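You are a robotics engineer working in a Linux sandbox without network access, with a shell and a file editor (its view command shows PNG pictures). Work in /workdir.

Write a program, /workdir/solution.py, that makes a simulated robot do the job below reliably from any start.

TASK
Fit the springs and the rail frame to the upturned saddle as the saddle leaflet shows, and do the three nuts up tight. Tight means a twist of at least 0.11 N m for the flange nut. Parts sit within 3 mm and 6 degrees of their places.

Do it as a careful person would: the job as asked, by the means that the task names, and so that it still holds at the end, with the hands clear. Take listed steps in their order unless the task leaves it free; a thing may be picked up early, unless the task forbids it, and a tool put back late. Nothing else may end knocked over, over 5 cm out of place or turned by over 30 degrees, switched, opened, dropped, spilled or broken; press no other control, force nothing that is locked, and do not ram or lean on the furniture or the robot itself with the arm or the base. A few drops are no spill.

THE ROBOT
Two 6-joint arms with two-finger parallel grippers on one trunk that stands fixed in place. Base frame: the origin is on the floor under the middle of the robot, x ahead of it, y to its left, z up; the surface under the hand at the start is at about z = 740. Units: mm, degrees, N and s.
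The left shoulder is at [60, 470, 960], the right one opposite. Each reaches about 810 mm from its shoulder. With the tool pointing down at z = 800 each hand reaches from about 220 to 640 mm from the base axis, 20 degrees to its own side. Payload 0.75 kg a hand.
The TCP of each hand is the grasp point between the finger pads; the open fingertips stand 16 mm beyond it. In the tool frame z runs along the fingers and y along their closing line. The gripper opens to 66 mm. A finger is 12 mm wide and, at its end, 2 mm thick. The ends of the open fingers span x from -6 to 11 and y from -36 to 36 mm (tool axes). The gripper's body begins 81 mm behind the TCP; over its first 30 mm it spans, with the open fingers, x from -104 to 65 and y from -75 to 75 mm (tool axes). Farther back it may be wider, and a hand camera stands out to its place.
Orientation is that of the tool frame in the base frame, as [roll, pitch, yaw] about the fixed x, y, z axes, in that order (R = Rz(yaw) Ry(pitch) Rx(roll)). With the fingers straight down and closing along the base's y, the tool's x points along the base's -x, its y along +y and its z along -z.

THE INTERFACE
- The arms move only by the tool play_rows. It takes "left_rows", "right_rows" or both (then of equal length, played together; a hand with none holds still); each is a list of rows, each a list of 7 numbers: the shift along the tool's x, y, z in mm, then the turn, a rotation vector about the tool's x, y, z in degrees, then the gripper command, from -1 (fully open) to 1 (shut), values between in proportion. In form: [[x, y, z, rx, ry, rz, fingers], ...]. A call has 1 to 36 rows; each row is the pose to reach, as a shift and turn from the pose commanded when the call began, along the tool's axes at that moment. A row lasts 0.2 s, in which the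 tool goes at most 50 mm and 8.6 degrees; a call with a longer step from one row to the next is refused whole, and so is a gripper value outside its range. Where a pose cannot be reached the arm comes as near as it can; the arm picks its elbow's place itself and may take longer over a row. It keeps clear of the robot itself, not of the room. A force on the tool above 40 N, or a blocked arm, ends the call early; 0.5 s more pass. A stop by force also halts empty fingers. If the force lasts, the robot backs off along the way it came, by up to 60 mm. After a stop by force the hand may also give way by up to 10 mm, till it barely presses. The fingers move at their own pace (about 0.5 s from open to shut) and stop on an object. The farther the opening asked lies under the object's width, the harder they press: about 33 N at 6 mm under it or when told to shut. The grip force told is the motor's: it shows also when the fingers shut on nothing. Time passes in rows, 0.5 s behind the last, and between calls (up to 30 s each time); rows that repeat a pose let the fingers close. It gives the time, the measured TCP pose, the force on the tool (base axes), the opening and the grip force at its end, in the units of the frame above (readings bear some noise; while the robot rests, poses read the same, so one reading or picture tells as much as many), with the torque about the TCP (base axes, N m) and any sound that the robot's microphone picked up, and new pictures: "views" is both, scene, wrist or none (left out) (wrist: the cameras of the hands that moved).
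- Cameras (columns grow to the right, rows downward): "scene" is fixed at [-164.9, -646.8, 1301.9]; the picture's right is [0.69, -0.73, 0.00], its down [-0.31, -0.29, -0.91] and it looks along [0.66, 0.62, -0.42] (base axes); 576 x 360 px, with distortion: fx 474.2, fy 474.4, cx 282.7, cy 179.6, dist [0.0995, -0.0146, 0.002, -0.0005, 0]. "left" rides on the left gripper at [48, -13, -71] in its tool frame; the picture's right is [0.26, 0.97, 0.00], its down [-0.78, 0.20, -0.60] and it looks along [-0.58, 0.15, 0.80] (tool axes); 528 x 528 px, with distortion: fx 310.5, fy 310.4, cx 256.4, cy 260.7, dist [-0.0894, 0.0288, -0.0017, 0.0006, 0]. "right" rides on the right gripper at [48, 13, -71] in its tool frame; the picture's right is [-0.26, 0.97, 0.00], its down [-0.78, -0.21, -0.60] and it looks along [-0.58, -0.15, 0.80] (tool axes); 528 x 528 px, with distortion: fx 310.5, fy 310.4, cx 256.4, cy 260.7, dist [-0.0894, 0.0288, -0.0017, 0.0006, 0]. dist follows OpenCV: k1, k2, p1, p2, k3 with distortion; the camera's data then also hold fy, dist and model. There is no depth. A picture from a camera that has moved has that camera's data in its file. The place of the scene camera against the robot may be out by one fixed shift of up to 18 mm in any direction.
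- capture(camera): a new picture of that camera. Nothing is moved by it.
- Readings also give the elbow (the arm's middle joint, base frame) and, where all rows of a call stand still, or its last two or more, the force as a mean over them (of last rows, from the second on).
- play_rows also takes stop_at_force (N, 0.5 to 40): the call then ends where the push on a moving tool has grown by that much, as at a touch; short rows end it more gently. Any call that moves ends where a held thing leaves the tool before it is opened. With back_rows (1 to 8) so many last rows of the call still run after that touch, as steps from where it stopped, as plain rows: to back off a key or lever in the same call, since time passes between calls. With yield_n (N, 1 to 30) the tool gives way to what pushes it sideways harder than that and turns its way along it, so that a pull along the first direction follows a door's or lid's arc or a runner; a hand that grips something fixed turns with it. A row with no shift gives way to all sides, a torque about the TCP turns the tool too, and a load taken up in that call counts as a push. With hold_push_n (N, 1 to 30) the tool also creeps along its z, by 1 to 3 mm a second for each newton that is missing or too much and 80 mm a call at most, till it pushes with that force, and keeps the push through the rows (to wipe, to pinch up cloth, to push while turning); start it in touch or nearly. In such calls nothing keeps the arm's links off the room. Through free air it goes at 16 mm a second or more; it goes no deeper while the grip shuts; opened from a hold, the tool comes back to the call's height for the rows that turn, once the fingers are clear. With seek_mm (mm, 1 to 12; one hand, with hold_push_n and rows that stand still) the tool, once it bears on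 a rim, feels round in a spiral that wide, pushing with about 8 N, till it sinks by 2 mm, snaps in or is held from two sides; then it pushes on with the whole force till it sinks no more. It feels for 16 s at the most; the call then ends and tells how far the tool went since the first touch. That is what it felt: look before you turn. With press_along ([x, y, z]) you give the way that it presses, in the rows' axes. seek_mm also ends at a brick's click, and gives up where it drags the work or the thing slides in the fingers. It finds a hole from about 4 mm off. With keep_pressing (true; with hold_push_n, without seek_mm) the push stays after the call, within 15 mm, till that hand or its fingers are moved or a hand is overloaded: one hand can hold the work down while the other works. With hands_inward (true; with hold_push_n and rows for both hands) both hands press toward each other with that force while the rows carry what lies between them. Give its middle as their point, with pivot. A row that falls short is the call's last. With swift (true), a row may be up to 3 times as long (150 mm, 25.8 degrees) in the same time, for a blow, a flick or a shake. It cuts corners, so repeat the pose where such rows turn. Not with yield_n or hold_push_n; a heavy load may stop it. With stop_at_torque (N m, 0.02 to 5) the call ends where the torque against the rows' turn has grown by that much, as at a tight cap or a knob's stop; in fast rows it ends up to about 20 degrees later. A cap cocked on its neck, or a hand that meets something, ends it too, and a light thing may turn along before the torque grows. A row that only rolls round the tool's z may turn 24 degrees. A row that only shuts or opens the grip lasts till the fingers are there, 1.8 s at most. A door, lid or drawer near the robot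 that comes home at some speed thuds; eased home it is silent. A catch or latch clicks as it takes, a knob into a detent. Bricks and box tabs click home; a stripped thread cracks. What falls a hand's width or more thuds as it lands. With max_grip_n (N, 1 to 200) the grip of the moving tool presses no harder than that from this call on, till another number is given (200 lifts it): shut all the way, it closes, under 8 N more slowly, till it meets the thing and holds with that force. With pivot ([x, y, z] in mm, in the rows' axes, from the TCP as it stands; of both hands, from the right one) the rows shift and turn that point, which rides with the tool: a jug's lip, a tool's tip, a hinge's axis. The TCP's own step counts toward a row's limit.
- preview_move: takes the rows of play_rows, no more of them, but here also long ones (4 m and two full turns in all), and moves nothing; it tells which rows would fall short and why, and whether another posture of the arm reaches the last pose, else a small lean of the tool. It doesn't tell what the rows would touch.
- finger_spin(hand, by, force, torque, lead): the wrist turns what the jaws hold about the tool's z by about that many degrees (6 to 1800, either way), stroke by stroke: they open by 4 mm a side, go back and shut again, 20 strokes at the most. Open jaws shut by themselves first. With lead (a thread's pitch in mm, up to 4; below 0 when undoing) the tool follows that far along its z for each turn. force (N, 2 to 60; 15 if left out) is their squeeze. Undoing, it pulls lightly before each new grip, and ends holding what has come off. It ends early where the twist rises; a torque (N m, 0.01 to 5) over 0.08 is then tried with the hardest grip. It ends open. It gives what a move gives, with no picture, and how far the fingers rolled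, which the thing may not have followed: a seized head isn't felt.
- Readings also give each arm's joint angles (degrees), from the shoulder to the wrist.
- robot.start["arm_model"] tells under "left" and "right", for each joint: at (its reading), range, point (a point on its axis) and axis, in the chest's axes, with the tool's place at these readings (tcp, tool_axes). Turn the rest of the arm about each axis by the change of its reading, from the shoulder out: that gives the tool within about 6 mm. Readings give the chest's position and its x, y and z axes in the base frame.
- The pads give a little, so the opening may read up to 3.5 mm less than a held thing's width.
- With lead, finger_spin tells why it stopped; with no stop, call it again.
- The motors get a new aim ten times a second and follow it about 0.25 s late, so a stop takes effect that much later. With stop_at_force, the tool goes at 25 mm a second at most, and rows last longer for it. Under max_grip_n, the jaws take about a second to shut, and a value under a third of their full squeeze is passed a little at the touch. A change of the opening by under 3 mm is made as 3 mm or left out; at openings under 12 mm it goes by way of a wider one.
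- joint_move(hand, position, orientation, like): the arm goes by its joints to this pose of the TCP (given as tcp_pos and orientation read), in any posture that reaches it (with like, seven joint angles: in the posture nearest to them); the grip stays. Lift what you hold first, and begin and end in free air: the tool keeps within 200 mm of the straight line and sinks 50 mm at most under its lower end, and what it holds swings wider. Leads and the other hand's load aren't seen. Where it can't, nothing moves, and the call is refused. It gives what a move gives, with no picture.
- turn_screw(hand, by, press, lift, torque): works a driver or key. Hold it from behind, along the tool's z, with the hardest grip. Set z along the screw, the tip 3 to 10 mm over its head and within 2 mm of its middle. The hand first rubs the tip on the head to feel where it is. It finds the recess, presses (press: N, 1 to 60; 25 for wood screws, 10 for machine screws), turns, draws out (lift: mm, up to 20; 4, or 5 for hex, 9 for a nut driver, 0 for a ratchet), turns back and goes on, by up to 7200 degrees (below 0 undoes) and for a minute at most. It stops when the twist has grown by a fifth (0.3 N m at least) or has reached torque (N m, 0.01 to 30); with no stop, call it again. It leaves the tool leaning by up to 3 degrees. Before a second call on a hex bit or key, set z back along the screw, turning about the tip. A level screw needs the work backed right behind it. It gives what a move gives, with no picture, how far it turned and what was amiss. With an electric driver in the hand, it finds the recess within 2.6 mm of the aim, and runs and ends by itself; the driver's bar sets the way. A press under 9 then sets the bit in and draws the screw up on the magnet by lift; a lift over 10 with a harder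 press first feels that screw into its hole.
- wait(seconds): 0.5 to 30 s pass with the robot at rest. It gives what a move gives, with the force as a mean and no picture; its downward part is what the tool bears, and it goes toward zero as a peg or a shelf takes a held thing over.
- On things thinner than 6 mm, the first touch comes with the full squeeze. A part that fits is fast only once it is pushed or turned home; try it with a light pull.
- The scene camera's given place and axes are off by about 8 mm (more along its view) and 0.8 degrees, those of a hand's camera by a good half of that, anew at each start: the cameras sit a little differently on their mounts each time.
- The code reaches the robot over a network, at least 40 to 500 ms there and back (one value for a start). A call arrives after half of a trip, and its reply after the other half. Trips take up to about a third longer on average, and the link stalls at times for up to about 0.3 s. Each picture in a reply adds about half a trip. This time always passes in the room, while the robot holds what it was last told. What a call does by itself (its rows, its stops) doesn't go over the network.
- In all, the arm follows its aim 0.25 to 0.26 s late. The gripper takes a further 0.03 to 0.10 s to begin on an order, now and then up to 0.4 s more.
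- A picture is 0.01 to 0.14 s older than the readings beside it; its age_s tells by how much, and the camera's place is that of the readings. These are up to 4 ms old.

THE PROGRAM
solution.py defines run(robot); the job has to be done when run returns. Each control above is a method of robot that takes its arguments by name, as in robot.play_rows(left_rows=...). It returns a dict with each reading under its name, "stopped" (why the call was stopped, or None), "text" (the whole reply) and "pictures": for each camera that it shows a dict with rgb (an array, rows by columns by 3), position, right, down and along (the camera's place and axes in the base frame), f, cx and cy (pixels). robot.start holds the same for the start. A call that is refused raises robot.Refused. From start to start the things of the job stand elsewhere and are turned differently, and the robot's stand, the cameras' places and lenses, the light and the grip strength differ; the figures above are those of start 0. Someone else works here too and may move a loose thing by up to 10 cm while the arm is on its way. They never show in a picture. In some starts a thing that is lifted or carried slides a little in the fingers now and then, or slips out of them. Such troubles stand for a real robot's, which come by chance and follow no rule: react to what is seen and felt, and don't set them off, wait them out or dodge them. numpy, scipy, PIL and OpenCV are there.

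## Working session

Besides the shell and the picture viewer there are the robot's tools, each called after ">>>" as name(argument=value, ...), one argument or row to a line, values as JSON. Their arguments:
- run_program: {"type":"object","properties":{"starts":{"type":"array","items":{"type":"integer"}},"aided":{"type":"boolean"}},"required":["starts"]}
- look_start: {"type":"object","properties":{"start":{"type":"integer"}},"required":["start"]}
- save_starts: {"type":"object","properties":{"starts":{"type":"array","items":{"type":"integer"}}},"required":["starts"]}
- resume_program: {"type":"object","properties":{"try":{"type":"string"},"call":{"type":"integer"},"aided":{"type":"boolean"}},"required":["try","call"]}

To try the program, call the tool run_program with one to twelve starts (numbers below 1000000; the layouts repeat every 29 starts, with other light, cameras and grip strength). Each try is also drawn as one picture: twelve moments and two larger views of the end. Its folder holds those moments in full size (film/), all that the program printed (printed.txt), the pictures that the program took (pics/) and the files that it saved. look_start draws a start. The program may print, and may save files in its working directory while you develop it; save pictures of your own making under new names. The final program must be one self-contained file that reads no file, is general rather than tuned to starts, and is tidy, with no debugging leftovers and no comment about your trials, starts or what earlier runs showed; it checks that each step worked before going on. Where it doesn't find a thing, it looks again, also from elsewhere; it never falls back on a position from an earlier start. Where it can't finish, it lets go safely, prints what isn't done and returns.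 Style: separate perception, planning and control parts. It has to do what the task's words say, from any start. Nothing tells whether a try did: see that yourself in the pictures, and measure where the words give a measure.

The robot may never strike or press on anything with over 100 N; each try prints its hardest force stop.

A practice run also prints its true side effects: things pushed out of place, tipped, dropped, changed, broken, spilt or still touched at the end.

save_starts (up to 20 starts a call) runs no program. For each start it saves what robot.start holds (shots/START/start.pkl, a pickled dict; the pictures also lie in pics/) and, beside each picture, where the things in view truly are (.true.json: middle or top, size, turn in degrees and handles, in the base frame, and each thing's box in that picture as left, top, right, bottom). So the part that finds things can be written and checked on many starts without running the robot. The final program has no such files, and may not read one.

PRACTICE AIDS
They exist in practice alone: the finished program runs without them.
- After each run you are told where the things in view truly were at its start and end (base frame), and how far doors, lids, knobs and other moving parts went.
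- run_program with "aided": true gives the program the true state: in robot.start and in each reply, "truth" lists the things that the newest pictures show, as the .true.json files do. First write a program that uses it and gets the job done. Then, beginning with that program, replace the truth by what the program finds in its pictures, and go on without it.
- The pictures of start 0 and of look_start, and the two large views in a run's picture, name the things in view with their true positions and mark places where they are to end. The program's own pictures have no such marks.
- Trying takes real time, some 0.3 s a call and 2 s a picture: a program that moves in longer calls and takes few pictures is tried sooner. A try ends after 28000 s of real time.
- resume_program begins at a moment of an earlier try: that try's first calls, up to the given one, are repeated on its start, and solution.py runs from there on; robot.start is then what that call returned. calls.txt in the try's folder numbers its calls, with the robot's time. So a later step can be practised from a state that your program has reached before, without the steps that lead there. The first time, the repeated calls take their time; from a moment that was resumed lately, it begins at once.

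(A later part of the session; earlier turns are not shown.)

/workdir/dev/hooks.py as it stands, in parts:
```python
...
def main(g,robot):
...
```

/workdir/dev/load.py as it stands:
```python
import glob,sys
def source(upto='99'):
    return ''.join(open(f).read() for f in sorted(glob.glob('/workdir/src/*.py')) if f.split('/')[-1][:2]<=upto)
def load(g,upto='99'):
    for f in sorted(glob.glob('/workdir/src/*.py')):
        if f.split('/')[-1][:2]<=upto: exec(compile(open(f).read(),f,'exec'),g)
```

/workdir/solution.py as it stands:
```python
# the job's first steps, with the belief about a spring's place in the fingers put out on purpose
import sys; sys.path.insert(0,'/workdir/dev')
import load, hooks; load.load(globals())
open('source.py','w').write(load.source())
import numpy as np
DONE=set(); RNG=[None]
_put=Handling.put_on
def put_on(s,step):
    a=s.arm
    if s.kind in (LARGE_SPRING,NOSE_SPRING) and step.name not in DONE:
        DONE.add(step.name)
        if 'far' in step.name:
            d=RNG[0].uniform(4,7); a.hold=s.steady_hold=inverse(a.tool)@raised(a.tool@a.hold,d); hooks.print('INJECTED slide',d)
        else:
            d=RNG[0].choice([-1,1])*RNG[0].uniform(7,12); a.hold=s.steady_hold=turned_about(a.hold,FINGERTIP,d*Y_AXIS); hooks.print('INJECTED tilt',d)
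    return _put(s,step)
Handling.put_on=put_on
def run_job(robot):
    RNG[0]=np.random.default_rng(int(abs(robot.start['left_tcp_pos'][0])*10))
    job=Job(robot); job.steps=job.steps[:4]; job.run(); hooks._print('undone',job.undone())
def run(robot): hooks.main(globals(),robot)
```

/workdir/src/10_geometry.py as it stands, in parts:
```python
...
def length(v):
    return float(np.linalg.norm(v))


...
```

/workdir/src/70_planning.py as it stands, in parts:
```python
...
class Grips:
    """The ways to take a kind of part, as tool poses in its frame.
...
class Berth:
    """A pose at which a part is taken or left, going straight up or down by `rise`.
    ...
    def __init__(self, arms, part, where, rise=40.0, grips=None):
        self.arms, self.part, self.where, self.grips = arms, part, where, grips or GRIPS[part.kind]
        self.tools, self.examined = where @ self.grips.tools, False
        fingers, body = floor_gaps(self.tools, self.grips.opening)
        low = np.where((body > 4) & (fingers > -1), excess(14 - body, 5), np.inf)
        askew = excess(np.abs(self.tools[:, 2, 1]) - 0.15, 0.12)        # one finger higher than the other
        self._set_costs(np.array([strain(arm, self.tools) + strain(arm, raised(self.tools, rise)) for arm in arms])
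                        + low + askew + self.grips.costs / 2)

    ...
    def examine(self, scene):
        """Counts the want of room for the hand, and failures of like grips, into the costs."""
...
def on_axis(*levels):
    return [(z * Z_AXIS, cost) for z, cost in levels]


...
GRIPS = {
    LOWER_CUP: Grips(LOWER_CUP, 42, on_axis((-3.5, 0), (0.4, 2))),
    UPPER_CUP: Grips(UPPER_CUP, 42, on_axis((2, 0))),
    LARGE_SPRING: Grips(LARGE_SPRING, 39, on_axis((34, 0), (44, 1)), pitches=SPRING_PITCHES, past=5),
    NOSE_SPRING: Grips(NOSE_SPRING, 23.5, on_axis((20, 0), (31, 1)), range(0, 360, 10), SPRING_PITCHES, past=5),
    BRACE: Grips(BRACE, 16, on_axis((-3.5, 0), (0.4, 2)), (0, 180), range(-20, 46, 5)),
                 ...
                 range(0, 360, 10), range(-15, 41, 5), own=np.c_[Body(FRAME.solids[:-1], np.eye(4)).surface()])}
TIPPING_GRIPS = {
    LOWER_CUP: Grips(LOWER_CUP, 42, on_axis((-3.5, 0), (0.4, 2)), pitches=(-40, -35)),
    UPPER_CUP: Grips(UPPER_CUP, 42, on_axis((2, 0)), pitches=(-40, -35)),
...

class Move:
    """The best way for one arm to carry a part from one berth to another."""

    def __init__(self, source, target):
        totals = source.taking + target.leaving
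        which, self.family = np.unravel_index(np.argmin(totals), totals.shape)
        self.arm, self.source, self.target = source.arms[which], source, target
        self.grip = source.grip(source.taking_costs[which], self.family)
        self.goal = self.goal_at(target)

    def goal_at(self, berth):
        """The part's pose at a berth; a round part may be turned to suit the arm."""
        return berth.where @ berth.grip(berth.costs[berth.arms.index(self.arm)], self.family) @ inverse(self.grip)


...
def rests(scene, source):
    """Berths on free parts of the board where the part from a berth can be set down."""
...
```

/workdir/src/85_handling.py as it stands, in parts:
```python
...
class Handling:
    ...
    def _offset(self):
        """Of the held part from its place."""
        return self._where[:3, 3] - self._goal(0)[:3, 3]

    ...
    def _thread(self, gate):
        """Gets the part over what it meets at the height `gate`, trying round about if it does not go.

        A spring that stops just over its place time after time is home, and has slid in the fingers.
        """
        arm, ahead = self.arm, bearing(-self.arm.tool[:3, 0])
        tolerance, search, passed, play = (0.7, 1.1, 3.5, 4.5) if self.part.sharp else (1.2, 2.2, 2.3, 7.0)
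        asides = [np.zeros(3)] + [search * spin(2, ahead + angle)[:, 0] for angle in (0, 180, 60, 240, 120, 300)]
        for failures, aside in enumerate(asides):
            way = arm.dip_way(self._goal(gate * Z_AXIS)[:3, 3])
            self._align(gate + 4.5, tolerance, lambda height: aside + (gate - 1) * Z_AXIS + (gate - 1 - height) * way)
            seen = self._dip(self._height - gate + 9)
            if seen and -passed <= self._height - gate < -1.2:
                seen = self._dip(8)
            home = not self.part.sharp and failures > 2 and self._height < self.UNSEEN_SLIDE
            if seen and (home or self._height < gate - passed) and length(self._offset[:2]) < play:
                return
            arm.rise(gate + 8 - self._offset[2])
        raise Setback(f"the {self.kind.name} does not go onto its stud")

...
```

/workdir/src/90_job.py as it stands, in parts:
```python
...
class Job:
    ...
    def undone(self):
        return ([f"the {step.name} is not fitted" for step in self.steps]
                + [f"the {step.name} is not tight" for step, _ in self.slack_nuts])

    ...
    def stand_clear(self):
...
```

```bash
cd /workdir && sed -n 60,214p src/40_kit.py; sed -n 243,324p src/40_kit.py
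```

```text
    for corners, z in ((box(TABLE_CORNER[0] - 8, FLOOR_HALF[0], -FLOOR_HALF[1], TABLE_CORNER[1] + 8), -BOARD_THICKNESS),
                       (box(-x, x, -y, y), 0.0), (mirrored(RIM) + SADDLE_ON_BOARD[:2, 3], HOLLOW_FLOOR),
                       (PLATE + SADDLE_ON_BOARD[:2, 3], PLATE_TOP)):
        cv2.fillPoly(heights, [np.rint(corners + FLOOR_HALF).astype(np.int32)[:, ::-1]], z)
    return heights


FLOOR_HALF = np.array([450, 750])
FLOOR = floor_map()


def floor_height(points):
    cells = np.clip(np.rint(points[..., :2] + FLOOR_HALF).astype(int), 0, 2 * FLOOR_HALF - 1)
    return FLOOR[cells[..., 0], cells[..., 1]]


def on_floor(point):
    return np.r_[point[:2], max(floor_height(point), -BOARD_THICKNESS)]


def frame_solids():
    bends = np.array([(56.5, 63.6, 1.2), (46.4, 47.3, 2.8), (21.1, 23.7, 2.7), (21.1, -36.4, 2.2),
                      (9.6, -67.4, -23.8), (3.5, -87.7, -22.6)])
    solids = [Rod(a * (side, 1, 1), b * (side, 1, 1), 3.0, IRON) for side in (-1, 1) for a, b in zip(bends, bends[1:])]
    solids += [Disc(x, y, radius, z, z + 3, IRON, bore=5.5, rounding=0.5, edges=("rim", "bore"))
               for (x, y, z), radius in zip(FRAME_EYES, (11.1, 11.1, 13.1))]
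    solids += [Prism(box(x, x + 10.5, -18.7, 4.1), -2, 12.4, STEEL, rounding=1.0) for x in (-24.2, 13.7)]
    return solids + [Disc(0, TUBE[1], 14.4, -4, TUBE[2], STEEL, bore=11.3, rounding=0.4, edges=("top",))]


def hexagon(flats):
    return circle(6)[:, :2] * flats / np.sqrt(3)


def ring_probes(radius, heights, count=10):
    return np.concatenate([circle(count) * radius + z * Z_AXIS for z in heights])


class Kind:
    """A sort of part. Its own frame has z up, as it is fitted.

    period: the yaw after which it looks the same (0: round); evidence: the picture layer that shows it;
    inside and outside: points where that layer should and should not show something.
    """

    def __init__(self, name, solids, period, evidence, inside, outside, least_score=0.45, least_share=0.5):
        self.name, self.solids, self.period = name, solids, period
        self.least_score, self.least_share = least_score, least_share
        self.evidence, self.inside, self.outside = evidence, np.array(inside, float), np.array(outside, float)
        points, radii = Body(solids, np.eye(4)).surface()
        self.height = float(np.max(points[:, 2] + radii))
        self.radius = float(np.max(np.linalg.norm(points[:, :2], axis=1) + radii))


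def cup_kind(name, spigot_up):
    flange, spigot = (0, 3) if spigot_up else (6, 0)
    solids = [Disc(0, 0, 21, flange, flange + 3, IRON, bore=4.5),
              Disc(0, 0, 12.8, spigot, spigot + 6, IRON, bore=4.5),
              Ring(0, 0, 21, flange, flange + 3, CREASE, side=1), Ring(0, 0, 4.5, 0, 9, HOLE, side=-1, step=1.0)]
    solids += [Ring(0, 0, 12.7, 0, 9, CREASE, side=1)] if spigot_up else []
    return Kind(name, solids, 0, "plain grey", np.r_[ring_probes(17, [4]), ring_probes(10, [6], 5)], ring_probes(27, [4]))


def spring_kind(name, radius, height):
    """Its outline is a little inside its true size, because the chrome mirrors the wood at its edges."""
    levels = np.linspace(4, height - 2, 4)
    solids = [Disc(0, 0, radius - 0.4, 1.7, height + 0.2, COIL, bore=radius - 4.5, rounding=2.0, edges=("rim", "flank")),
              Ring(0, 0, radius - 2.5, 1, height - 1, WIRE)]
    kind = Kind(name, solids, 0, "coil", ring_probes(radius - 3, levels, 8), ring_probes(radius + 7, levels, 8), 0.25, 0.3)
    kind.radius, kind.height = radius, height
    return kind


def brace_kind():
    solids = [Disc(x, 0, 10.8, 0, 4, STEEL, bore=5.0, rounding=0.4, edges=("top",)) for x in (-60, 60)]
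    solids.append(Prism(box(-53, 53, -8, 8), 0, 4, STEEL, rounding=0.4, edges=("top",)))
    line = np.linspace(-50, 50, 9)
    return Kind("cross brace", solids, 180, "plain grey",
                [(x, y, 4) for x in line for y in (-4, 4)] + [(x, y, 4) for x in (-61, 61) for y in (-8, 8)],
                [(x, y, 3) for x in line for y in (-14, 14)] + [(x, y, 3) for x in (-77, 77) for y in (-3, 0, 3)])


def frame_kind():
    solids = frame_solids()
    rails = np.concatenate([solid.line[2::5] for solid in solids if isinstance(solid, Rod)])
    eyes = np.concatenate([eye + circle(4) * 8.5 for eye in FRAME_EYES])
    beside = np.r_[rails + 10 * X_AXIS, rails - 10 * X_AXIS]
    beside = beside[np.linalg.norm(beside[:, None, :2] - np.r_[rails, [TUBE]][:, :2], axis=2).min(1) > 8]
    return Kind("rail frame", solids, 360, "grey", np.r_[rails, eyes, [(-19, -7, 12), (19, -7, 12)]], beside, 0.15)


LOWER_CUP, UPPER_CUP = cup_kind("lower spring cup", True), cup_kind("upper spring cup", False)
LARGE_SPRING, NOSE_SPRING = spring_kind("large spring", 19.8, 60), spring_kind("nose spring", 11.8, 40.5)
FRAME, BRACE = frame_kind(), brace_kind()
NUT = Kind("flange nut", [Disc(0, 0, 9, 0, 2, BRASS, bore=4, step=1.0),
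                          Prism(hexagon(NUT_FLATS), 2, 11, BRASS, rounding=0.3, step=1.0)],
           60, "brass", ring_probes(5, [3, 9], 6), ring_probes(15, [6]))


EYES = {BRACE: [(-60, 0, 0), (60, 0, 0)],        # with how much later than the others each meets its stud
        FRAME: np.c_[FRAME_EYES[:, :2], FRAME_EYES[:, 2] + STUD_TIPS[0, 2] - STUD_TIPS[:, 2]]}
SEATS = {LOWER_CUP: [(-95, 190, 8), (-20, 190, 8)], UPPER_CUP: [(-95, 330, 4), (-20, 330, 4)], BRACE: [(70, 285, 9)],
         NUT: [(75, -177, 8), (75, -239, 8), (75, -301, 8)], FRAME: [tuple(FRAME_ON_POSTS[:3, 3])]}


def support_height(kind, point):
    """The height at which a part of that kind rests there: on its seat, the board or the table."""
    seats = [z for x, y, z in SEATS.get(kind, ()) if length(point[:2] - (x, y)) < 5]
    return seats[0] if seats else float(floor_height(point))


def tilted(kind, middle, tilt, yaw):
    """The pose of a part with its middle at a point, tilted about a level axis that has that yaw."""
    return flat_pose(*middle, yaw) @ pose(rotation=turn(tilt * X_AXIS)) @ pose(-kind.height / 2 * Z_AXIS)


class Part(Body):
    STANDING_SPRING_SHARE = 0.43    # of its outline; a spring on its side can pass for a standing one up to this

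    def __init__(self, kind, where):
        super().__init__(kind.solids, where)
        self.kind, self.place = kind, None      # place: its pose in the saddle's frame, once it is fitted

    @property
    def middle(self):
        return carry(self.pose, self.kind.height / 2 * Z_AXIS)

    @property
    def top(self):
        return carry(self.pose, self.kind.height * Z_AXIS)

    @property
    def lying(self):
        return abs(self.pose[2, 2]) < 0.7

    @property
    def upright(self):
        """Whether it lies the right way up; a spring always does."""
        return self.pose[2, 2] > 0.7 or not self.sharp

    @property
    def least_share(self):
        """Of its outline that has to be seen; less where iron lies on iron."""
        if not self.sharp and not self.lying:
            return self.STANDING_SPRING_SHARE
        return self.kind.least_share - 0.1 * (self.solids[0].look == IRON and floor_height(self.middle) == PLATE_TOP)

    @property
    def seated(self):
        """Whether it lies as the kit was laid out."""
        return self.pose[2, 2] > 0.99 and any(length(self.pose[:3, 3] - seat) < 5 for seat in SEATS.get(self.kind, ()))

    def like_poses(self):
        """The poses that it may be taken to have: a spring is the same end for end."""
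        flipped = self.pose @ pose((0, 0, self.kind.height), turn(180 * Y_AXIS))
# ======================================================================================
# The hand, in the tool's frame
# ======================================================================================

FULL_OPENING = 66.0
FINGERTIP = np.array([4.7, 0.0, 15.7])      # midway between the ends of the two fingers
MOUNTS = {"left": pose((48.2, -12.8, -71), turn((-31.16, -23.98, 72.43))),
          "right": pose((48.2, 12.8, -71), turn((-25.68, -33.36, 100.79)))}
FINGER_CORNERS = [np.array(corners, float) for corners in (      # y counts from the finger's tip outward
    [(10.2, 0.2, 15.7), (-0.8, 0.1, 15.6), (10, 3, 15.7), (-0.8, 3, 15.6),
     (-26, 7, -53), (22, 5.5, -42), (20.5, 26, -40), (-24, 28, -53)],
    [(x, y, z) for y in (5.5, 23.5)
     for x, z in ((22, -40), (27.5, -44), (29.5, -49), (28, -55), (21, -59), (21, -70), (-26, -70), (-26, -53))])]
FINGER_HULLS = [Hull(corners) for corners in FINGER_CORNERS]
FINGER_RIDGES = np.array([[(9.1, 0.23, 15.72), (0.3, 0.13, 15.6)], [(-1.2, 0.24, 14.4), (-19.8, 5.39, -37.2)],
                          [(9.6, 3.75, 12.6), (16.4, 17.67, -20.5)]])


class Hand:
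    """The gripper's body as convex pieces. Its camera stands to one side, `sign` along y."""

    BLOCKS = (((-26, 26), (-75, 75), (-79, -100)), ((-28, 20), (-23, 23), (-100, -140)),
              ((-36, 36), (-36, 36), (-140, -220)), ((-105, -30), (-27, 27), (-90, -138)))

    def __init__(self, sign):
        camera = list(itertools.product((46, 65), (6, 23), (-69, -88))) + [(22, 9, -86), (22, 2, -86), (22, 5, -94)]
        self.pieces = [np.array(list(itertools.product(*spans)), float) for spans in self.BLOCKS]
        self.pieces.append(np.array(camera, float) * (1, sign, 1))
        self.hulls = [Hull(corners) for corners in self.pieces]
        self.corners = np.concatenate(self.pieces)


HANDS = {"left": Hand(-1), "right": Hand(1)}


def finger_frames(opening):
    """Maps from the tool's frame to each finger's."""
    return [(np.array([1, side, 1]), np.array([0, opening / 2, 0])) for side in (1, -1)]


def free_of_fingers(picture, mount, opening):
    """Where the picture is not covered by the fingers."""
    columns, rows = picture.size // 4
    grid = np.stack(np.meshgrid(np.arange(columns), np.arange(rows)), -1).reshape(-1, 2) * 4 + 1.5
    rays = picture.rays(grid) @ picture.pose[:3, :3] @ mount[:3, :3].T
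    hidden = np.zeros(len(rays), bool)
    for mirror, shift in finger_frames(opening):
        for hull in FINGER_HULLS:
            hidden |= hull.hides(mount[:3, 3] * mirror - shift, rays * mirror, 0.6)
    mask = cv2.resize(hidden.reshape(rows, columns).astype(np.uint8), tuple(picture.size), interpolation=cv2.INTER_NEAREST)
    return cv2.dilate(mask, np.ones((9, 9))) == 0


def finger_edges(picture, mount, opening):
    picture = copy.copy(picture)
    picture.pose, outlines = mount, []
    for mirror, shift in finger_frames(opening):
        ridges = (FINGER_RIDGES + shift) * mirror
        for start, end in ridges:
            line = along(start, end, 1.2)
            outlines.append(grazing(line, unit(end - start), line - ridges.mean((0, 1)), picture.eye, 0))
    points, normals = (np.concatenate(column) for column in zip(*outlines))
    keep = picture.framed(picture.project(points))
    return Edges(picture, points[keep], normals[keep], np.full(keep.sum(), IRON))


def fit_mount(side, views):
    """The camera's pose in the tool's frame, from pictures of the open fingers (with their openings).

    The fingers have creases that pass for their outline, but only the outline has the light scene beyond it.
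    """
    def sight(mount):
        outlines = [finger_edges(picture, mount, opening) for picture, opening in views]
        return [(edges, -edges.slopes(mount[:3, 3])) for edges in outlines]

    def contrast(mount):
        return np.mean([edges.brightness(3) - edges.brightness(-3) for edges, _ in sight(mount)])

    spread = np.diag([3, 3, 3, 0.3, 0.3, 0.3])
    return max((Fit(sight, [MOUNTS[side] @ pose(depth * Z_AXIS)], spread).pose for depth in range(-18, 19, 6)), key=contrast)
```

```bash
cd /workdir && python3 - <<'E'
p='src/70_planning.py'; s=open(p).read()
s=s.replace('''        self.arms, self.part, self.where, self.grips = arms, part, where, grips or GRIPS[part.kind]
''','''        self.arms, self.part, self.where, self.grips = arms, part, where, grips or grips_for(part)
''')
s=s.replace('''TIPPING_GRIPS = {
''','''SPIGOT_GRIPS = Grips(LOWER_CUP, 25.6, on_axis((3.6, 0)))
TIPPING_GRIPS = {
''')
s=s.replace('''class Move:
''','''def grips_for(part):
    """Off its seat, a lower cup lies too flat to be pinched by its flange."""
    return SPIGOT_GRIPS if part.kind is LOWER_CUP and not part.seated else GRIPS[part.kind]


class Move:
''')
open(p,'w').write(s)
p='src/85_handling.py'; s=open(p).read()
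s=s.replace('''            if seen and (home or self._height < gate - passed) and length(self._offset[:2]) < play:
''','''            if (home or (seen and self._height < gate - passed)) and length(self._offset[:2]) < play:
''')
open(p,'w').write(s)
E
cat > dev/cuptest.py <<'E'
# the two lower cups, each laid on the board first
import sys; sys.path.insert(0,'/workdir/dev')
import load, hooks; load.load(globals())
open('source.py','w').write(load.source())
import numpy as np
RNG=[None]; _plan=plan_move
def plan_move(scene,arms,parts,where,rise):
    seated=[p for p in parts if p.seated]
    if len(seated)==len(parts):
        src=Berth(arms,seated[0],seated[0].pose,grips=SPIGOT_GRIPS).examine(scene); R=rests(scene,src)
        for k in RNG[0].permutation(len(R)):
            b=R[k].examine(scene)
            if (src.taking+b.leaving).min()<7: return Move(src,b),False
    return _plan(scene,arms,[p for p in parts if not p.seated] or parts,where,rise)
class Enough(Exception): pass
_fit=Job.fit_next
def fit_next(s,e):
    if s.steps[0].kind is not LOWER_CUP: raise Enough
    _fit(s,e)
Job.fit_next=fit_next
def run_job(robot):
    RNG[0]=np.random.default_rng(int(abs(robot.start['left_tcp_pos'][0])*10))
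    job=Job(robot)
    try: job.run()
    except Enough: job.stand_clear()
    hooks._print('undone',len(job.undone()))
def run(robot): hooks.main(globals(),robot)
E
cp dev/cuptest.py solution.py
```

```text
(no output)
```

>>> run_program(
  starts=[252,253,254,255,256,257,258,259,261,262,263,275],
)

```text
start 252: the program ran to its end; ended at 199 s after 71 calls; force stops 0; side effects: none; picture: runs/046_start252/film.png
truly, at the start (base frame, mm): spring cup middle [385.0, 100.0, 761.0], turned -90.0 degrees; spring cup middle [385.0, 240.0, 757.0], turned -90.0 degrees; large coil spring middle [303.0, 34.0, 770.0], turned 147.0 degrees; spring cup middle [460.0, 100.0, 761.0], turned -90.0 degrees; spring cup middle [460.0, 240.0, 757.0], turned -90.0 degrees; large coil spring middle [305.0, 178.0, 770.0], turned -63.0 degrees; small nose spring middle [524.0, 306.0, 760.0], turned 121.0 degrees; rail frame middle [424.0, -431.0, 763.0], turned -180.0 degrees; cross brace middle [550.0, 195.0, 760.0], turned -90.0 degrees; flange nut middle [555.0, -267.0, 762.0], turned -90.0 degrees; flange nut middle [555.0, -329.0, 762.0], turned -90.0 degrees; flange nut middle [555.0, -391.0, 762.0], turned -90.0 degrees; saddle top middle [455.0, -85.0, 805.0], turned -90.0 degrees; saddle board middle [480.0, -90.0, 764.0], turned -90.0 degrees; folded orange t-shirt middle [775.0, 192.0, 771.0], turned -89.0 degrees
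truly, at the end (base frame, mm): spring cup middle [385.0, 240.0, 757.0], turned -90.0 degrees; large coil spring middle [303.0, 34.0, 770.0], turned 147.0 degrees; spring cup middle [394.0, -10.0, 776.0], turned -35.0 degrees; spring cup middle [460.0, 240.0, 757.0], turned -90.0 degrees; large coil spring middle [305.0, 178.0, 770.0], turned -63.0 degrees; small nose spring middle [524.0, 306.0, 760.0], turned 121.0 degrees; rail frame middle [424.0, -431.0, 763.0], turned 180.0 degrees; cross brace middle [550.0, 195.0, 760.0], turned -90.0 degrees; flange nut middle [555.0, -267.0, 762.0], turned -90.0 degrees; flange nut middle [555.0, -329.0, 762.0], turned -90.0 degrees; flange nut middle [555.0, -391.0, 762.0], turned -90.0 degrees; saddle board middle [480.0, -90.0, 764.0], turned -90.0 degrees; saddle top middle [454.0, -86.0, 805.0], turned -90.0 degrees; cage nut middle [590.0, -615.0, 761.0], turned -90.0 degrees
undone 10
real time 303

start 253: the program ran to its end; ended at 312 s after 97 calls; force stops 0; side effects: none; picture: runs/046_start253/film.png
truly, at the start (base frame, mm): spring cup middle [385.0, 50.0, 761.0], turned -90.0 degrees; spring cup middle [385.0, 190.0, 757.0], turned -90.0 degrees; large coil spring middle [317.0, 248.0, 770.0], turned 160.0 degrees; spring cup middle [460.0, 50.0, 761.0], turned -90.0 degrees; spring cup middle [460.0, 190.0, 757.0], turned -90.0 degrees; large coil spring middle [302.0, -85.0, 770.0], turned 37.0 degrees; small nose spring middle [472.0, 254.0, 760.0], turned -29.0 degrees; rail frame middle [440.0, -391.0, 782.0], turned -90.0 degrees; cross brace middle [550.0, 145.0, 760.0], turned -90.0 degrees; flange nut middle [555.0, -317.0, 762.0], turned -90.0 degrees; flange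 nut middle [555.0, -379.0, 762.0], turned -90.0 degrees; flange nut middle [555.0, -441.0, 762.0], turned -90.0 degrees; saddle top middle [455.0, -135.0, 805.0], turned -90.0 degrees; saddle board middle [480.0, -140.0, 764.0], turned -90.0 degrees; folded orange t-shirt middle [775.0, 142.0, 771.0], turned -89.0 degrees
truly, at the end (base frame, mm): spring cup middle [514.0, -60.0, 776.0], turned -105.0 degrees; spring cup middle [385.0, 190.0, 757.0], turned -90.0 degrees; large coil spring middle [317.0, 248.0, 770.0], turned 160.0 degrees; spring cup middle [395.0, -60.0, 776.0], turned -15.0 degrees; spring cup middle [460.0, 190.0, 757.0], turned -90.0 degrees; large coil spring middle [302.0, -85.0, 770.0], turned 37.0 degrees; small nose spring middle [472.0, 254.0, 760.0], turned -29.0 degrees; rail frame middle [440.0, -391.0, 782.0], turned -90.0 degrees; cross brace middle [550.0, 145.0, 760.0], turned -90.0 degrees; flange nut middle [555.0, -317.0, 762.0], turned -90.0 degrees; flange nut middle [555.0, -379.0, 762.0], turned -90.0 degrees; flange nut middle [555.0, -441.0, 762.0], turned -90.0 degrees; saddle board middle [480.0, -140.0, 764.0], turned -90.0 degrees; saddle top middle [455.0, -135.0, 805.0], turned -90.0 degrees
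c47 Setback: the lower spring cup is not held rightly.
undone 10
real time 401

start 254: the program ran to its end; ended at 240 s after 75 calls; force stops 0; side effects: none; picture: runs/046_start254/film.png
truly, at the start (base frame, mm): spring cup middle [385.0, 100.0, 761.0], turned -90.0 degrees; spring cup middle [385.0, 240.0, 757.0], turned -90.0 degrees; large coil spring middle [353.0, 307.0, 770.0], turned 111.0 degrees; spring cup middle [460.0, 100.0, 761.0], turned -90.0 degrees; spring cup middle [460.0, 240.0, 757.0], turned -90.0 degrees; large coil spring middle [594.0, -102.0, 779.0], turned 176.0 degrees; small nose spring middle [598.0, -153.0, 769.0], turned -107.0 degrees; rail frame middle [384.0, -389.0, 762.0], turned -12.0 degrees; cross brace middle [550.0, 195.0, 760.0], turned -90.0 degrees; flange nut middle [555.0, -267.0, 762.0], turned -90.0 degrees; flange nut middle [555.0, -329.0, 762.0], turned -90.0 degrees; flange nut middle [555.0, -391.0, 762.0], turned -90.0 degrees; saddle top middle [455.0, -85.0, 805.0], turned -90.0 degrees; saddle board middle [480.0, -90.0, 764.0], turned -90.0 degrees
truly, at the end (base frame, mm): spring cup middle [514.0, -10.0, 776.0], turned -119.0 degrees; spring cup middle [384.0, 240.0, 757.0], turned -90.0 degrees; large coil spring middle [353.0, 307.0, 770.0], turned 111.0 degrees; spring cup middle [394.0, -10.0, 776.0], turned -165.0 degrees; large coil spring middle [594.0, -102.0, 779.0], turned 176.0 degrees; small nose spring middle [598.0, -153.0, 769.0], turned -107.0 degrees; rail frame middle [384.0, -389.0, 762.0], turned -12.0 degrees; cross brace middle [549.0, 195.0, 760.0], turned -90.0 degrees; flange nut middle [555.0, -267.0, 762.0], turned -90.0 degrees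; flange nut middle [555.0, -329.0, 762.0], turned -90.0 degrees; flange nut middle [555.0, -391.0, 762.0], turned -90.0 degrees; saddle board middle [480.0, -90.0, 764.0], turned -90.0 degrees; saddle top middle [454.0, -86.0, 805.0], turned -90.0 degrees; cage nut middle [590.0, -615.0, 761.0], turned -90.0 degrees
undone 10
real time 332

start 255: the program ran to its end; ended at 274 s after 82 calls; force stops 0; side effects: none; picture: runs/046_start255/film.png
truly, at the start (base frame, mm): spring cup middle [335.0, 100.0, 761.0], turned -90.0 degrees; spring cup middle [335.0, 240.0, 757.0], turned -90.0 degrees; large coil spring middle [555.0, -36.0, 779.0], turned -133.0 degrees; spring cup middle [410.0, 100.0, 761.0], turned -90.0 degrees; spring cup middle [410.0, 240.0, 757.0], turned -90.0 degrees; large coil spring middle [337.0, 180.0, 779.0], turned -83.0 degrees; small nose spring middle [558.0, 163.0, 769.0], turned 35.0 degrees; rail frame middle [390.0, -341.0, 782.0], turned -90.0 degrees; cross brace middle [500.0, 195.0, 760.0], turned -90.0 degrees; flange nut middle [505.0, -267.0, 762.0], turned -90.0 degrees; flange nut middle [505.0, -329.0, 762.0], turned -90.0 degrees; flange nut middle [505.0, -391.0, 762.0], turned -90.0 degrees; saddle top middle [405.0, -85.0, 805.0], turned -90.0 degrees; saddle board middle [430.0, -90.0, 764.0], turned -90.0 degrees
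truly, at the end (base frame, mm): spring cup middle [464.0, -9.0, 776.0], turned -44.0 degrees; spring cup middle [335.0, 240.0, 757.0], turned -90.0 degrees; large coil spring middle [555.0, -36.0, 779.0], turned -133.0 degrees; large coil spring middle [337.0, 180.0, 779.0], turned -83.0 degrees; rail frame middle [390.0, -341.0, 782.0], turned -90.0 degrees; cross brace middle [500.0, 195.0, 760.0], turned -90.0 degrees; flange nut middle [505.0, -267.0, 762.0], turned -90.0 degrees; flange nut middle [505.0, -329.0, 762.0], turned -90.0 degrees; flange nut middle [505.0, -391.0, 762.0], turned -90.0 degrees; saddle board middle [430.0, -90.0, 764.0], turned -90.0 degrees; saddle top middle [405.0, -85.0, 805.0], turned -89.0 degrees; saddle leaflet middle [700.0, -365.0, 873.0], turned -90.0 degrees
undone 10
real time 372

start 256: the program ran to its end; ended at 211 s after 76 calls; force stops 0; side effects: none; picture: runs/046_start256/film.png
truly, at the start (base frame, mm): spring cup middle [385.0, 200.0, 761.0], turned -90.0 degrees; spring cup middle [385.0, 340.0, 757.0], turned -90.0 degrees; large coil spring middle [300.0, 30.0, 770.0], turned -67.0 degrees; spring cup middle [460.0, 200.0, 761.0], turned -90.0 degrees; spring cup middle [460.0, 340.0, 757.0], turned -90.0 degrees; large coil spring middle [366.0, 405.0, 770.0], turned 26.0 degrees; small nose spring middle [607.0, 200.0, 769.0], turned 5.0 degrees; rail frame middle [424.0, -270.0, 764.0], turned 6.0 degrees; cross brace middle [550.0, 295.0, 760.0], turned -90.0 degrees; flange nut middle [555.0, -167.0, 762.0], turned -90.0 degrees; flange nut middle [555.0, -229.0, 762.0], turned -90.0 degrees; flange nut middle [555.0, -291.0, 762.0], turned -90.0 degrees; saddle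 top middle [455.0, 15.0, 805.0], turned -90.0 degrees; saddle board middle [480.0, 10.0, 764.0], turned -90.0 degrees
truly, at the end (base frame, mm): spring cup middle [394.0, 90.0, 776.0], turned -88.0 degrees; spring cup middle [385.0, 340.0, 757.0], turned -90.0 degrees; large coil spring middle [300.0, 30.0, 770.0], turned -67.0 degrees; spring cup middle [514.0, 92.0, 776.0], turned -149.0 degrees; spring cup middle [460.0, 340.0, 757.0], turned -90.0 degrees; large coil spring middle [366.0, 405.0, 770.0], turned 26.0 degrees; small nose spring middle [607.0, 200.0, 769.0], turned 5.0 degrees; rail frame middle [424.0, -270.0, 764.0], turned 6.0 degrees; cross brace middle [550.0, 295.0, 760.0], turned -90.0 degrees; flange nut middle [555.0, -167.0, 762.0], turned -90.0 degrees; flange nut middle [555.0, -291.0, 762.0], turned -90.0 degrees; cage nut middle [590.0, -515.0, 761.0], turned -90.0 degrees; cage nut middle [590.0, -580.0, 761.0], turned -90.0 degrees; saddle top middle [455.0, 16.0, 805.0], turned -89.0 degrees
undone 10
real time 311

start 257: the program ran to its end; ended at 718 s after 197 calls; force stops 0; side effects: none; picture: runs/046_start257/film.png
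truly, at the start (base frame, mm): spring cup middle [385.0, 50.0, 761.0], turned -90.0 degrees; spring cup middle [385.0, 190.0, 757.0], turned -90.0 degrees; large coil spring middle [615.0, 194.0, 779.0], turned 104.0 degrees; spring cup middle [460.0, 50.0, 761.0], turned -90.0 degrees; spring cup middle [460.0, 190.0, 757.0], turned -90.0 degrees; large coil spring middle [612.0, -9.0, 779.0], turned -149.0 degrees; small nose spring middle [298.0, 242.0, 751.0], turned -128.0 degrees; rail frame middle [419.0, -469.0, 764.0], turned -174.0 degrees; cross brace middle [550.0, 145.0, 760.0], turned -90.0 degrees; flange nut middle [555.0, -317.0, 762.0], turned -90.0 degrees; flange nut middle [555.0, -379.0, 762.0], turned -90.0 degrees; flange nut middle [555.0, -441.0, 762.0], turned -90.0 degrees; saddle top middle [455.0, -135.0, 805.0], turned -90.0 degrees; saddle board middle [480.0, -140.0, 764.0], turned -90.0 degrees
truly, at the end (base frame, mm): spring cup middle [410.0, 35.0, 754.0], turned -89.0 degrees; large coil spring middle [615.0, 194.0, 779.0], turned 104.0 degrees; spring cup middle [514.0, -60.0, 776.0], turned -6.0 degrees; spring cup middle [395.0, -59.0, 776.0], turned -136.0 degrees; large coil spring middle [612.0, -9.0, 779.0], turned -149.0 degrees; small nose spring middle [298.0, 242.0, 751.0], turned -128.0 degrees; rail frame middle [419.0, -469.0, 764.0], turned -174.0 degrees; cross brace middle [550.0, 145.0, 760.0], turned -90.0 degrees; flange nut middle [555.0, -317.0, 762.0], turned -90.0 degrees; flange nut middle [555.0, -379.0, 762.0], turned -90.0 degrees; flange nut middle [555.0, -441.0, 762.0], turned -90.0 degrees; saddle board middle [480.0, -140.0, 764.0], turned -90.0 degrees; saddle top middle [454.0, -135.0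, 805.0], turned -90.0 degrees
c24 Setback: the left arm was stopped on its way (stopped in row 6 (left hand): the held thing left the tool; the commanded pose is now the measured one).
c57 Setback: the right arm was stopped on its way (stopped in row 14 (right hand): the held thing left the tool; the commanded pose is now the measured one).
c91 Setback: the right arm refused a move: row 19 steps farther than a row can; nothing moved.
undone 10
real time 749

start 258: the program ran to its end; ended at 333 s after 112 calls; force stops 0; side effects: none; picture: runs/046_start258/film.png
truly, at the start (base frame, mm): spring cup middle [385.0, 100.0, 761.0], turned -90.0 degrees; spring cup middle [385.0, 240.0, 757.0], turned -90.0 degrees; large coil spring middle [324.0, 303.0, 770.0], turned 155.0 degrees; spring cup middle [460.0, 100.0, 761.0], turned -90.0 degrees; spring cup middle [460.0, 240.0, 757.0], turned -90.0 degrees; large coil spring middle [608.0, -46.0, 779.0], turned 15.0 degrees; small nose spring middle [306.0, 52.0, 760.0], turned -86.0 degrees; rail frame middle [423.0, -394.0, 764.0], turned -107.0 degrees; cross brace middle [550.0, 195.0, 760.0], turned -90.0 degrees; flange nut middle [555.0, -267.0, 762.0], turned -90.0 degrees; flange nut middle [555.0, -329.0, 762.0], turned -90.0 degrees; flange nut middle [555.0, -391.0, 762.0], turned -90.0 degrees; saddle top middle [455.0, -85.0, 805.0], turned -90.0 degrees; saddle board middle [480.0, -90.0, 764.0], turned -90.0 degrees; saddle leaflet middle [750.0, -365.0, 873.0], turned -90.0 degrees
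truly, at the end (base frame, mm): spring cup middle [515.0, -8.0, 776.0], turned -102.0 degrees; spring cup middle [385.0, 240.0, 757.0], turned -90.0 degrees; large coil spring middle [324.0, 303.0, 770.0], turned 155.0 degrees; spring cup middle [395.0, -8.0, 776.0], turned 165.0 degrees; spring cup middle [460.0, 240.0, 757.0], turned -90.0 degrees; large coil spring middle [608.0, -46.0, 779.0], turned 15.0 degrees; small nose spring middle [306.0, 52.0, 760.0], turned -86.0 degrees; rail frame middle [423.0, -394.0, 764.0], turned -107.0 degrees; cross brace middle [550.0, 195.0, 760.0], turned -90.0 degrees; flange nut middle [555.0, -267.0, 762.0], turned -90.0 degrees; flange nut middle [555.0, -329.0, 762.0], turned -90.0 degrees; flange nut middle [555.0, -391.0, 762.0], turned -90.0 degrees; saddle board middle [480.0, -90.0, 764.0], turned -90.0 degrees; saddle top middle [455.0, -84.0, 805.0], turned -90.0 degrees; cage nut middle [590.0, -615.0, 761.0], turned -90.0 degrees
c31 Setback: the lower spring cup is not held rightly.
undone 10
real time 418

start 259: the program ran to its end; ended at 199 s after 71 calls; force stops 0; side effects: none; picture: runs/046_start259/film.png
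truly, at the start (base frame, mm): spring cup middle [335.0, 50.0, 761.0], turned -90.0 degrees; spring cup middle [335.0, 190.0, 757.0], turned -90.0 degrees; large coil spring middle [567.0, 41.0, 779.0], turned -96.0 degrees; spring cup middle [410.0, 50.0, 761.0], turned -90.0 degrees; spring cup middle [410.0, 190.0, 757.0], turned -90.0 degrees; large coil spring middle [281.0, 38.0, 779.0], turned 95.0 degrees; small nose spring middle [368.0, 257.0, 760.0], turned 13.0 degrees; rail frame middle [344.0, -433.0, 764.0], turned -121.0 degrees; cross brace middle [500.0, 145.0, 760.0], turned -90.0 degrees; flange nut middle [505.0, -317.0, 762.0], turned -90.0 degrees; flange nut middle [505.0, -379.0, 762.0], turned -90.0 degrees; flange nut middle [505.0, -441.0, 762.0], turned -90.0 degrees; saddle top middle [405.0, -135.0, 805.0], turned -90.0 degrees; saddle board middle [430.0, -140.0, 764.0], turned -90.0 degrees; folded orange t-shirt middle [725.0, 142.0, 771.0], turned -89.0 degrees; folded orange t-shirt middle [730.0, 148.0, 750.0], turned -91.0 degrees
truly, at the end (base frame, mm): spring cup middle [464.0, -60.0, 776.0], turned -75.0 degrees; spring cup middle [335.0, 190.0, 757.0], turned -90.0 degrees; spring cup middle [344.0, -59.0, 776.0], turned -120.0 degrees; spring cup middle [410.0, 190.0, 757.0], turned -90.0 degrees; large coil spring middle [281.0, 38.0, 779.0], turned 94.0 degrees; small nose spring middle [368.0, 257.0, 760.0], turned 13.0 degrees; rail frame middle [344.0, -433.0, 764.0], turned -121.0 degrees; cross brace middle [500.0, 145.0, 760.0], turned -90.0 degrees; flange nut middle [505.0, -317.0, 762.0], turned -90.0 degrees; flange nut middle [505.0, -379.0, 762.0], turned -90.0 degrees; flange nut middle [505.0,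 -441.0, 762.0], turned -90.0 degrees; saddle board middle [430.0, -140.0, 764.0], turned -90.0 degrees; saddle top middle [404.0, -135.0, 805.0], turned -90.0 degrees; saddle leaflet middle [700.0, -415.0, 873.0], turned -90.0 degrees; cage nut middle [540.0, -665.0, 761.0], turned -90.0 degrees
undone 10
real time 288

start 261: the program ran to its end; ended at 175 s after 67 calls; force stops 0; side effects: none; picture: runs/046_start261/film.png
truly, at the start (base frame, mm): spring cup middle [385.0, 200.0, 761.0], turned -90.0 degrees; spring cup middle [385.0, 340.0, 757.0], turned -90.0 degrees; large coil spring middle [301.0, 238.0, 770.0], turned 24.0 degrees; spring cup middle [460.0, 200.0, 761.0], turned -90.0 degrees; spring cup middle [460.0, 340.0, 757.0], turned -90.0 degrees; large coil spring middle [596.0, 147.0, 779.0], turned -131.0 degrees; small nose spring middle [609.0, -37.0, 769.0], turned -138.0 degrees; rail frame middle [400.0, -257.0, 764.0], turned 131.0 degrees; cross brace middle [550.0, 295.0, 760.0], turned -90.0 degrees; flange nut middle [555.0, -167.0, 762.0], turned -90.0 degrees; flange nut middle [555.0, -229.0, 762.0], turned -90.0 degrees; flange nut middle [555.0, -291.0, 762.0], turned -90.0 degrees; saddle top middle [455.0, 15.0, 805.0], turned -90.0 degrees; saddle board middle [480.0, 10.0, 764.0], turned -90.0 degrees
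truly, at the end (base frame, mm): spring cup middle [514.0, 91.0, 776.0], turned -150.0 degrees; large coil spring middle [301.0, 238.0, 770.0], turned 24.0 degrees; spring cup middle [395.0, 90.0, 776.0], turned -105.0 degrees; spring cup middle [460.0, 340.0, 757.0], turned -90.0 degrees; large coil spring middle [596.0, 147.0, 779.0], turned -131.0 degrees; small nose spring middle [609.0, -37.0, 769.0], turned -138.0 degrees; rail frame middle [400.0, -257.0, 764.0], turned 131.0 degrees; cross brace middle [550.0, 295.0, 760.0], turned -90.0 degrees; flange nut middle [555.0, -167.0, 762.0], turned -90.0 degrees; flange nut middle [555.0, -229.0, 762.0], turned -90.0 degrees; flange nut middle [555.0, -291.0, 762.0], turned -90.0 degrees; cage nut middle [590.0, -515.0, 761.0], turned -90.0 degrees; cage nut middle [590.0, -580.0, 761.0], turned -90.0 degrees; saddle top middle [455.0, 15.0, 805.0], turned -90.0 degrees
undone 10
real time 269

start 262: the program ran to its end; ended at 198 s after 64 calls; force stops 0; side effects: none; picture: runs/046_start262/film.png
truly, at the start (base frame, mm): spring cup middle [385.0, 100.0, 761.0], turned -90.0 degrees; spring cup middle [385.0, 240.0, 757.0], turned -90.0 degrees; large coil spring middle [307.0, -73.0, 770.0], turned -26.0 degrees; spring cup middle [460.0, 100.0, 761.0], turned -90.0 degrees; spring cup middle [460.0, 240.0, 757.0], turned -90.0 degrees; large coil spring middle [499.0, 168.0, 779.0], turned 99.0 degrees; small nose spring middle [308.0, 179.0, 760.0], turned 61.0 degrees; rail frame middle [365.0, -362.0, 763.0], turned -75.0 degrees; cross brace middle [550.0, 195.0, 760.0], turned -90.0 degrees; flange nut middle [555.0, -267.0, 762.0], turned -90.0 degrees; flange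 nut middle [555.0, -329.0, 762.0], turned -90.0 degrees; flange nut middle [555.0, -391.0, 762.0], turned -90.0 degrees; saddle top middle [455.0, -85.0, 805.0], turned -90.0 degrees; saddle board middle [480.0, -90.0, 764.0], turned -90.0 degrees
truly, at the end (base frame, mm): spring cup middle [514.0, -11.0, 776.0], turned -104.0 degrees; spring cup middle [385.0, 240.0, 757.0], turned -90.0 degrees; large coil spring middle [307.0, -73.0, 770.0], turned -26.0 degrees; spring cup middle [394.0, -11.0, 776.0], turned -135.0 degrees; spring cup middle [460.0, 240.0, 757.0], turned -90.0 degrees; large coil spring middle [499.0, 168.0, 779.0], turned 99.0 degrees; small nose spring middle [308.0, 179.0, 760.0], turned 61.0 degrees; rail frame middle [365.0, -362.0, 763.0], turned -75.0 degrees; cross brace middle [550.0, 195.0, 760.0], turned -90.0 degrees; flange nut middle [555.0, -267.0, 762.0], turned -90.0 degrees; flange nut middle [555.0, -329.0, 762.0], turned -90.0 degrees; flange nut middle [555.0, -391.0, 762.0], turned -90.0 degrees; saddle board middle [480.0, -90.0, 764.0], turned -90.0 degrees; saddle top middle [454.0, -87.0, 805.0], turned -90.0 degrees
undone 10
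real time 280

start 263: the program ran to its end; ended at 219 s after 69 calls; force stops 0; side effects: none; picture: runs/046_start263/film.png
truly, at the start (base frame, mm): spring cup middle [385.0, 100.0, 761.0], turned -90.0 degrees; spring cup middle [385.0, 240.0, 757.0], turned -90.0 degrees; large coil spring middle [310.0, 68.0, 770.0], turned -90.0 degrees; spring cup middle [460.0, 100.0, 761.0], turned -90.0 degrees; spring cup middle [460.0, 240.0, 757.0], turned -90.0 degrees; large coil spring middle [460.0, 170.0, 779.0], turned -90.0 degrees; small nose spring middle [348.0, 297.0, 760.0], turned 52.0 degrees; rail frame middle [393.0, -383.0, 764.0], turned -86.0 degrees; cross brace middle [550.0, 195.0, 760.0], turned -90.0 degrees; flange nut middle [555.0, -267.0, 762.0], turned -90.0 degrees; flange nut middle [555.0, -329.0, 762.0], turned -90.0 degrees; flange nut middle [555.0, -391.0, 762.0], turned -90.0 degrees; saddle top middle [455.0, -85.0, 805.0], turned -90.0 degrees; saddle board middle [480.0, -90.0, 764.0], turned -90.0 degrees
truly, at the end (base frame, mm): spring cup middle [514.0, -12.0, 776.0], turned -104.0 degrees; spring cup middle [385.0, 240.0, 757.0], turned -90.0 degrees; spring cup middle [393.0, -11.0, 776.0], turned -150.0 degrees; spring cup middle [460.0, 240.0, 757.0], turned -90.0 degrees; large coil spring middle [460.0, 170.0, 779.0], turned -90.0 degrees; small nose spring middle [348.0, 297.0, 760.0], turned 52.0 degrees; rail frame middle [393.0, -383.0, 764.0], turned -86.0 degrees; cross brace middle [550.0, 195.0, 760.0], turned -90.0 degrees; flange nut middle [555.0, -267.0, 762.0], turned -90.0 degrees; flange nut middle [555.0, -329.0, 762.0], turned -90.0 degrees; flange nut middle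 [555.0, -391.0, 762.0], turned -90.0 degrees; saddle board middle [480.0, -90.0, 764.0], turned -90.0 degrees; saddle top middle [454.0, -87.0, 805.0], turned -90.0 degrees
undone 10
real time 321

start 275: the program ran to its end; ended at 211 s after 72 calls; force stops 0; side effects: none; picture: runs/046_start275/film.png
truly, at the start (base frame, mm): spring cup middle [335.0, 50.0, 761.0], turned -90.0 degrees; spring cup middle [335.0, 190.0, 757.0], turned -90.0 degrees; large coil spring middle [394.0, 253.0, 770.0], turned -91.0 degrees; spring cup middle [410.0, 50.0, 761.0], turned -90.0 degrees; spring cup middle [410.0, 190.0, 757.0], turned -90.0 degrees; large coil spring middle [464.0, 251.0, 770.0], turned 81.0 degrees; small nose spring middle [274.0, 258.0, 760.0], turned -121.0 degrees; rail frame middle [365.0, -443.0, 764.0], turned -6.0 degrees; cross brace middle [500.0, 145.0, 760.0], turned -90.0 degrees; flange nut middle [505.0, -317.0, 762.0], turned -90.0 degrees; flange nut middle [505.0, -379.0, 762.0], turned -90.0 degrees; flange nut middle [505.0, -441.0, 762.0], turned -90.0 degrees; saddle top middle [405.0, -135.0, 805.0], turned -90.0 degrees; saddle board middle [430.0, -140.0, 764.0], turned -90.0 degrees
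truly, at the end (base frame, mm): spring cup middle [465.0, -59.0, 776.0], turned -105.0 degrees; spring cup middle [335.0, 190.0, 757.0], turned -90.0 degrees; spring cup middle [345.0, -60.0, 776.0], turned -120.0 degrees; small nose spring middle [274.0, 258.0, 760.0], turned -121.0 degrees; rail frame middle [365.0, -443.0, 764.0], turned -6.0 degrees; cross brace middle [500.0, 145.0, 760.0], turned -90.0 degrees; flange nut middle [505.0, -317.0, 762.0], turned -90.0 degrees; flange nut middle [505.0, -379.0, 762.0], turned -90.0 degrees; flange nut middle [505.0, -441.0, 762.0], turned -90.0 degrees; saddle board middle [430.0, -140.0, 764.0], turned -90.0 degrees; saddle top middle [405.0, -135.0, 805.0], turned -90.0 degrees; saddle leaflet middle [700.0, -415.0, 873.0], turned -90.0 degrees; cage nut middle [540.0, -665.0, 761.0], turned -90.0 degrees
undone 10
real time 303
```

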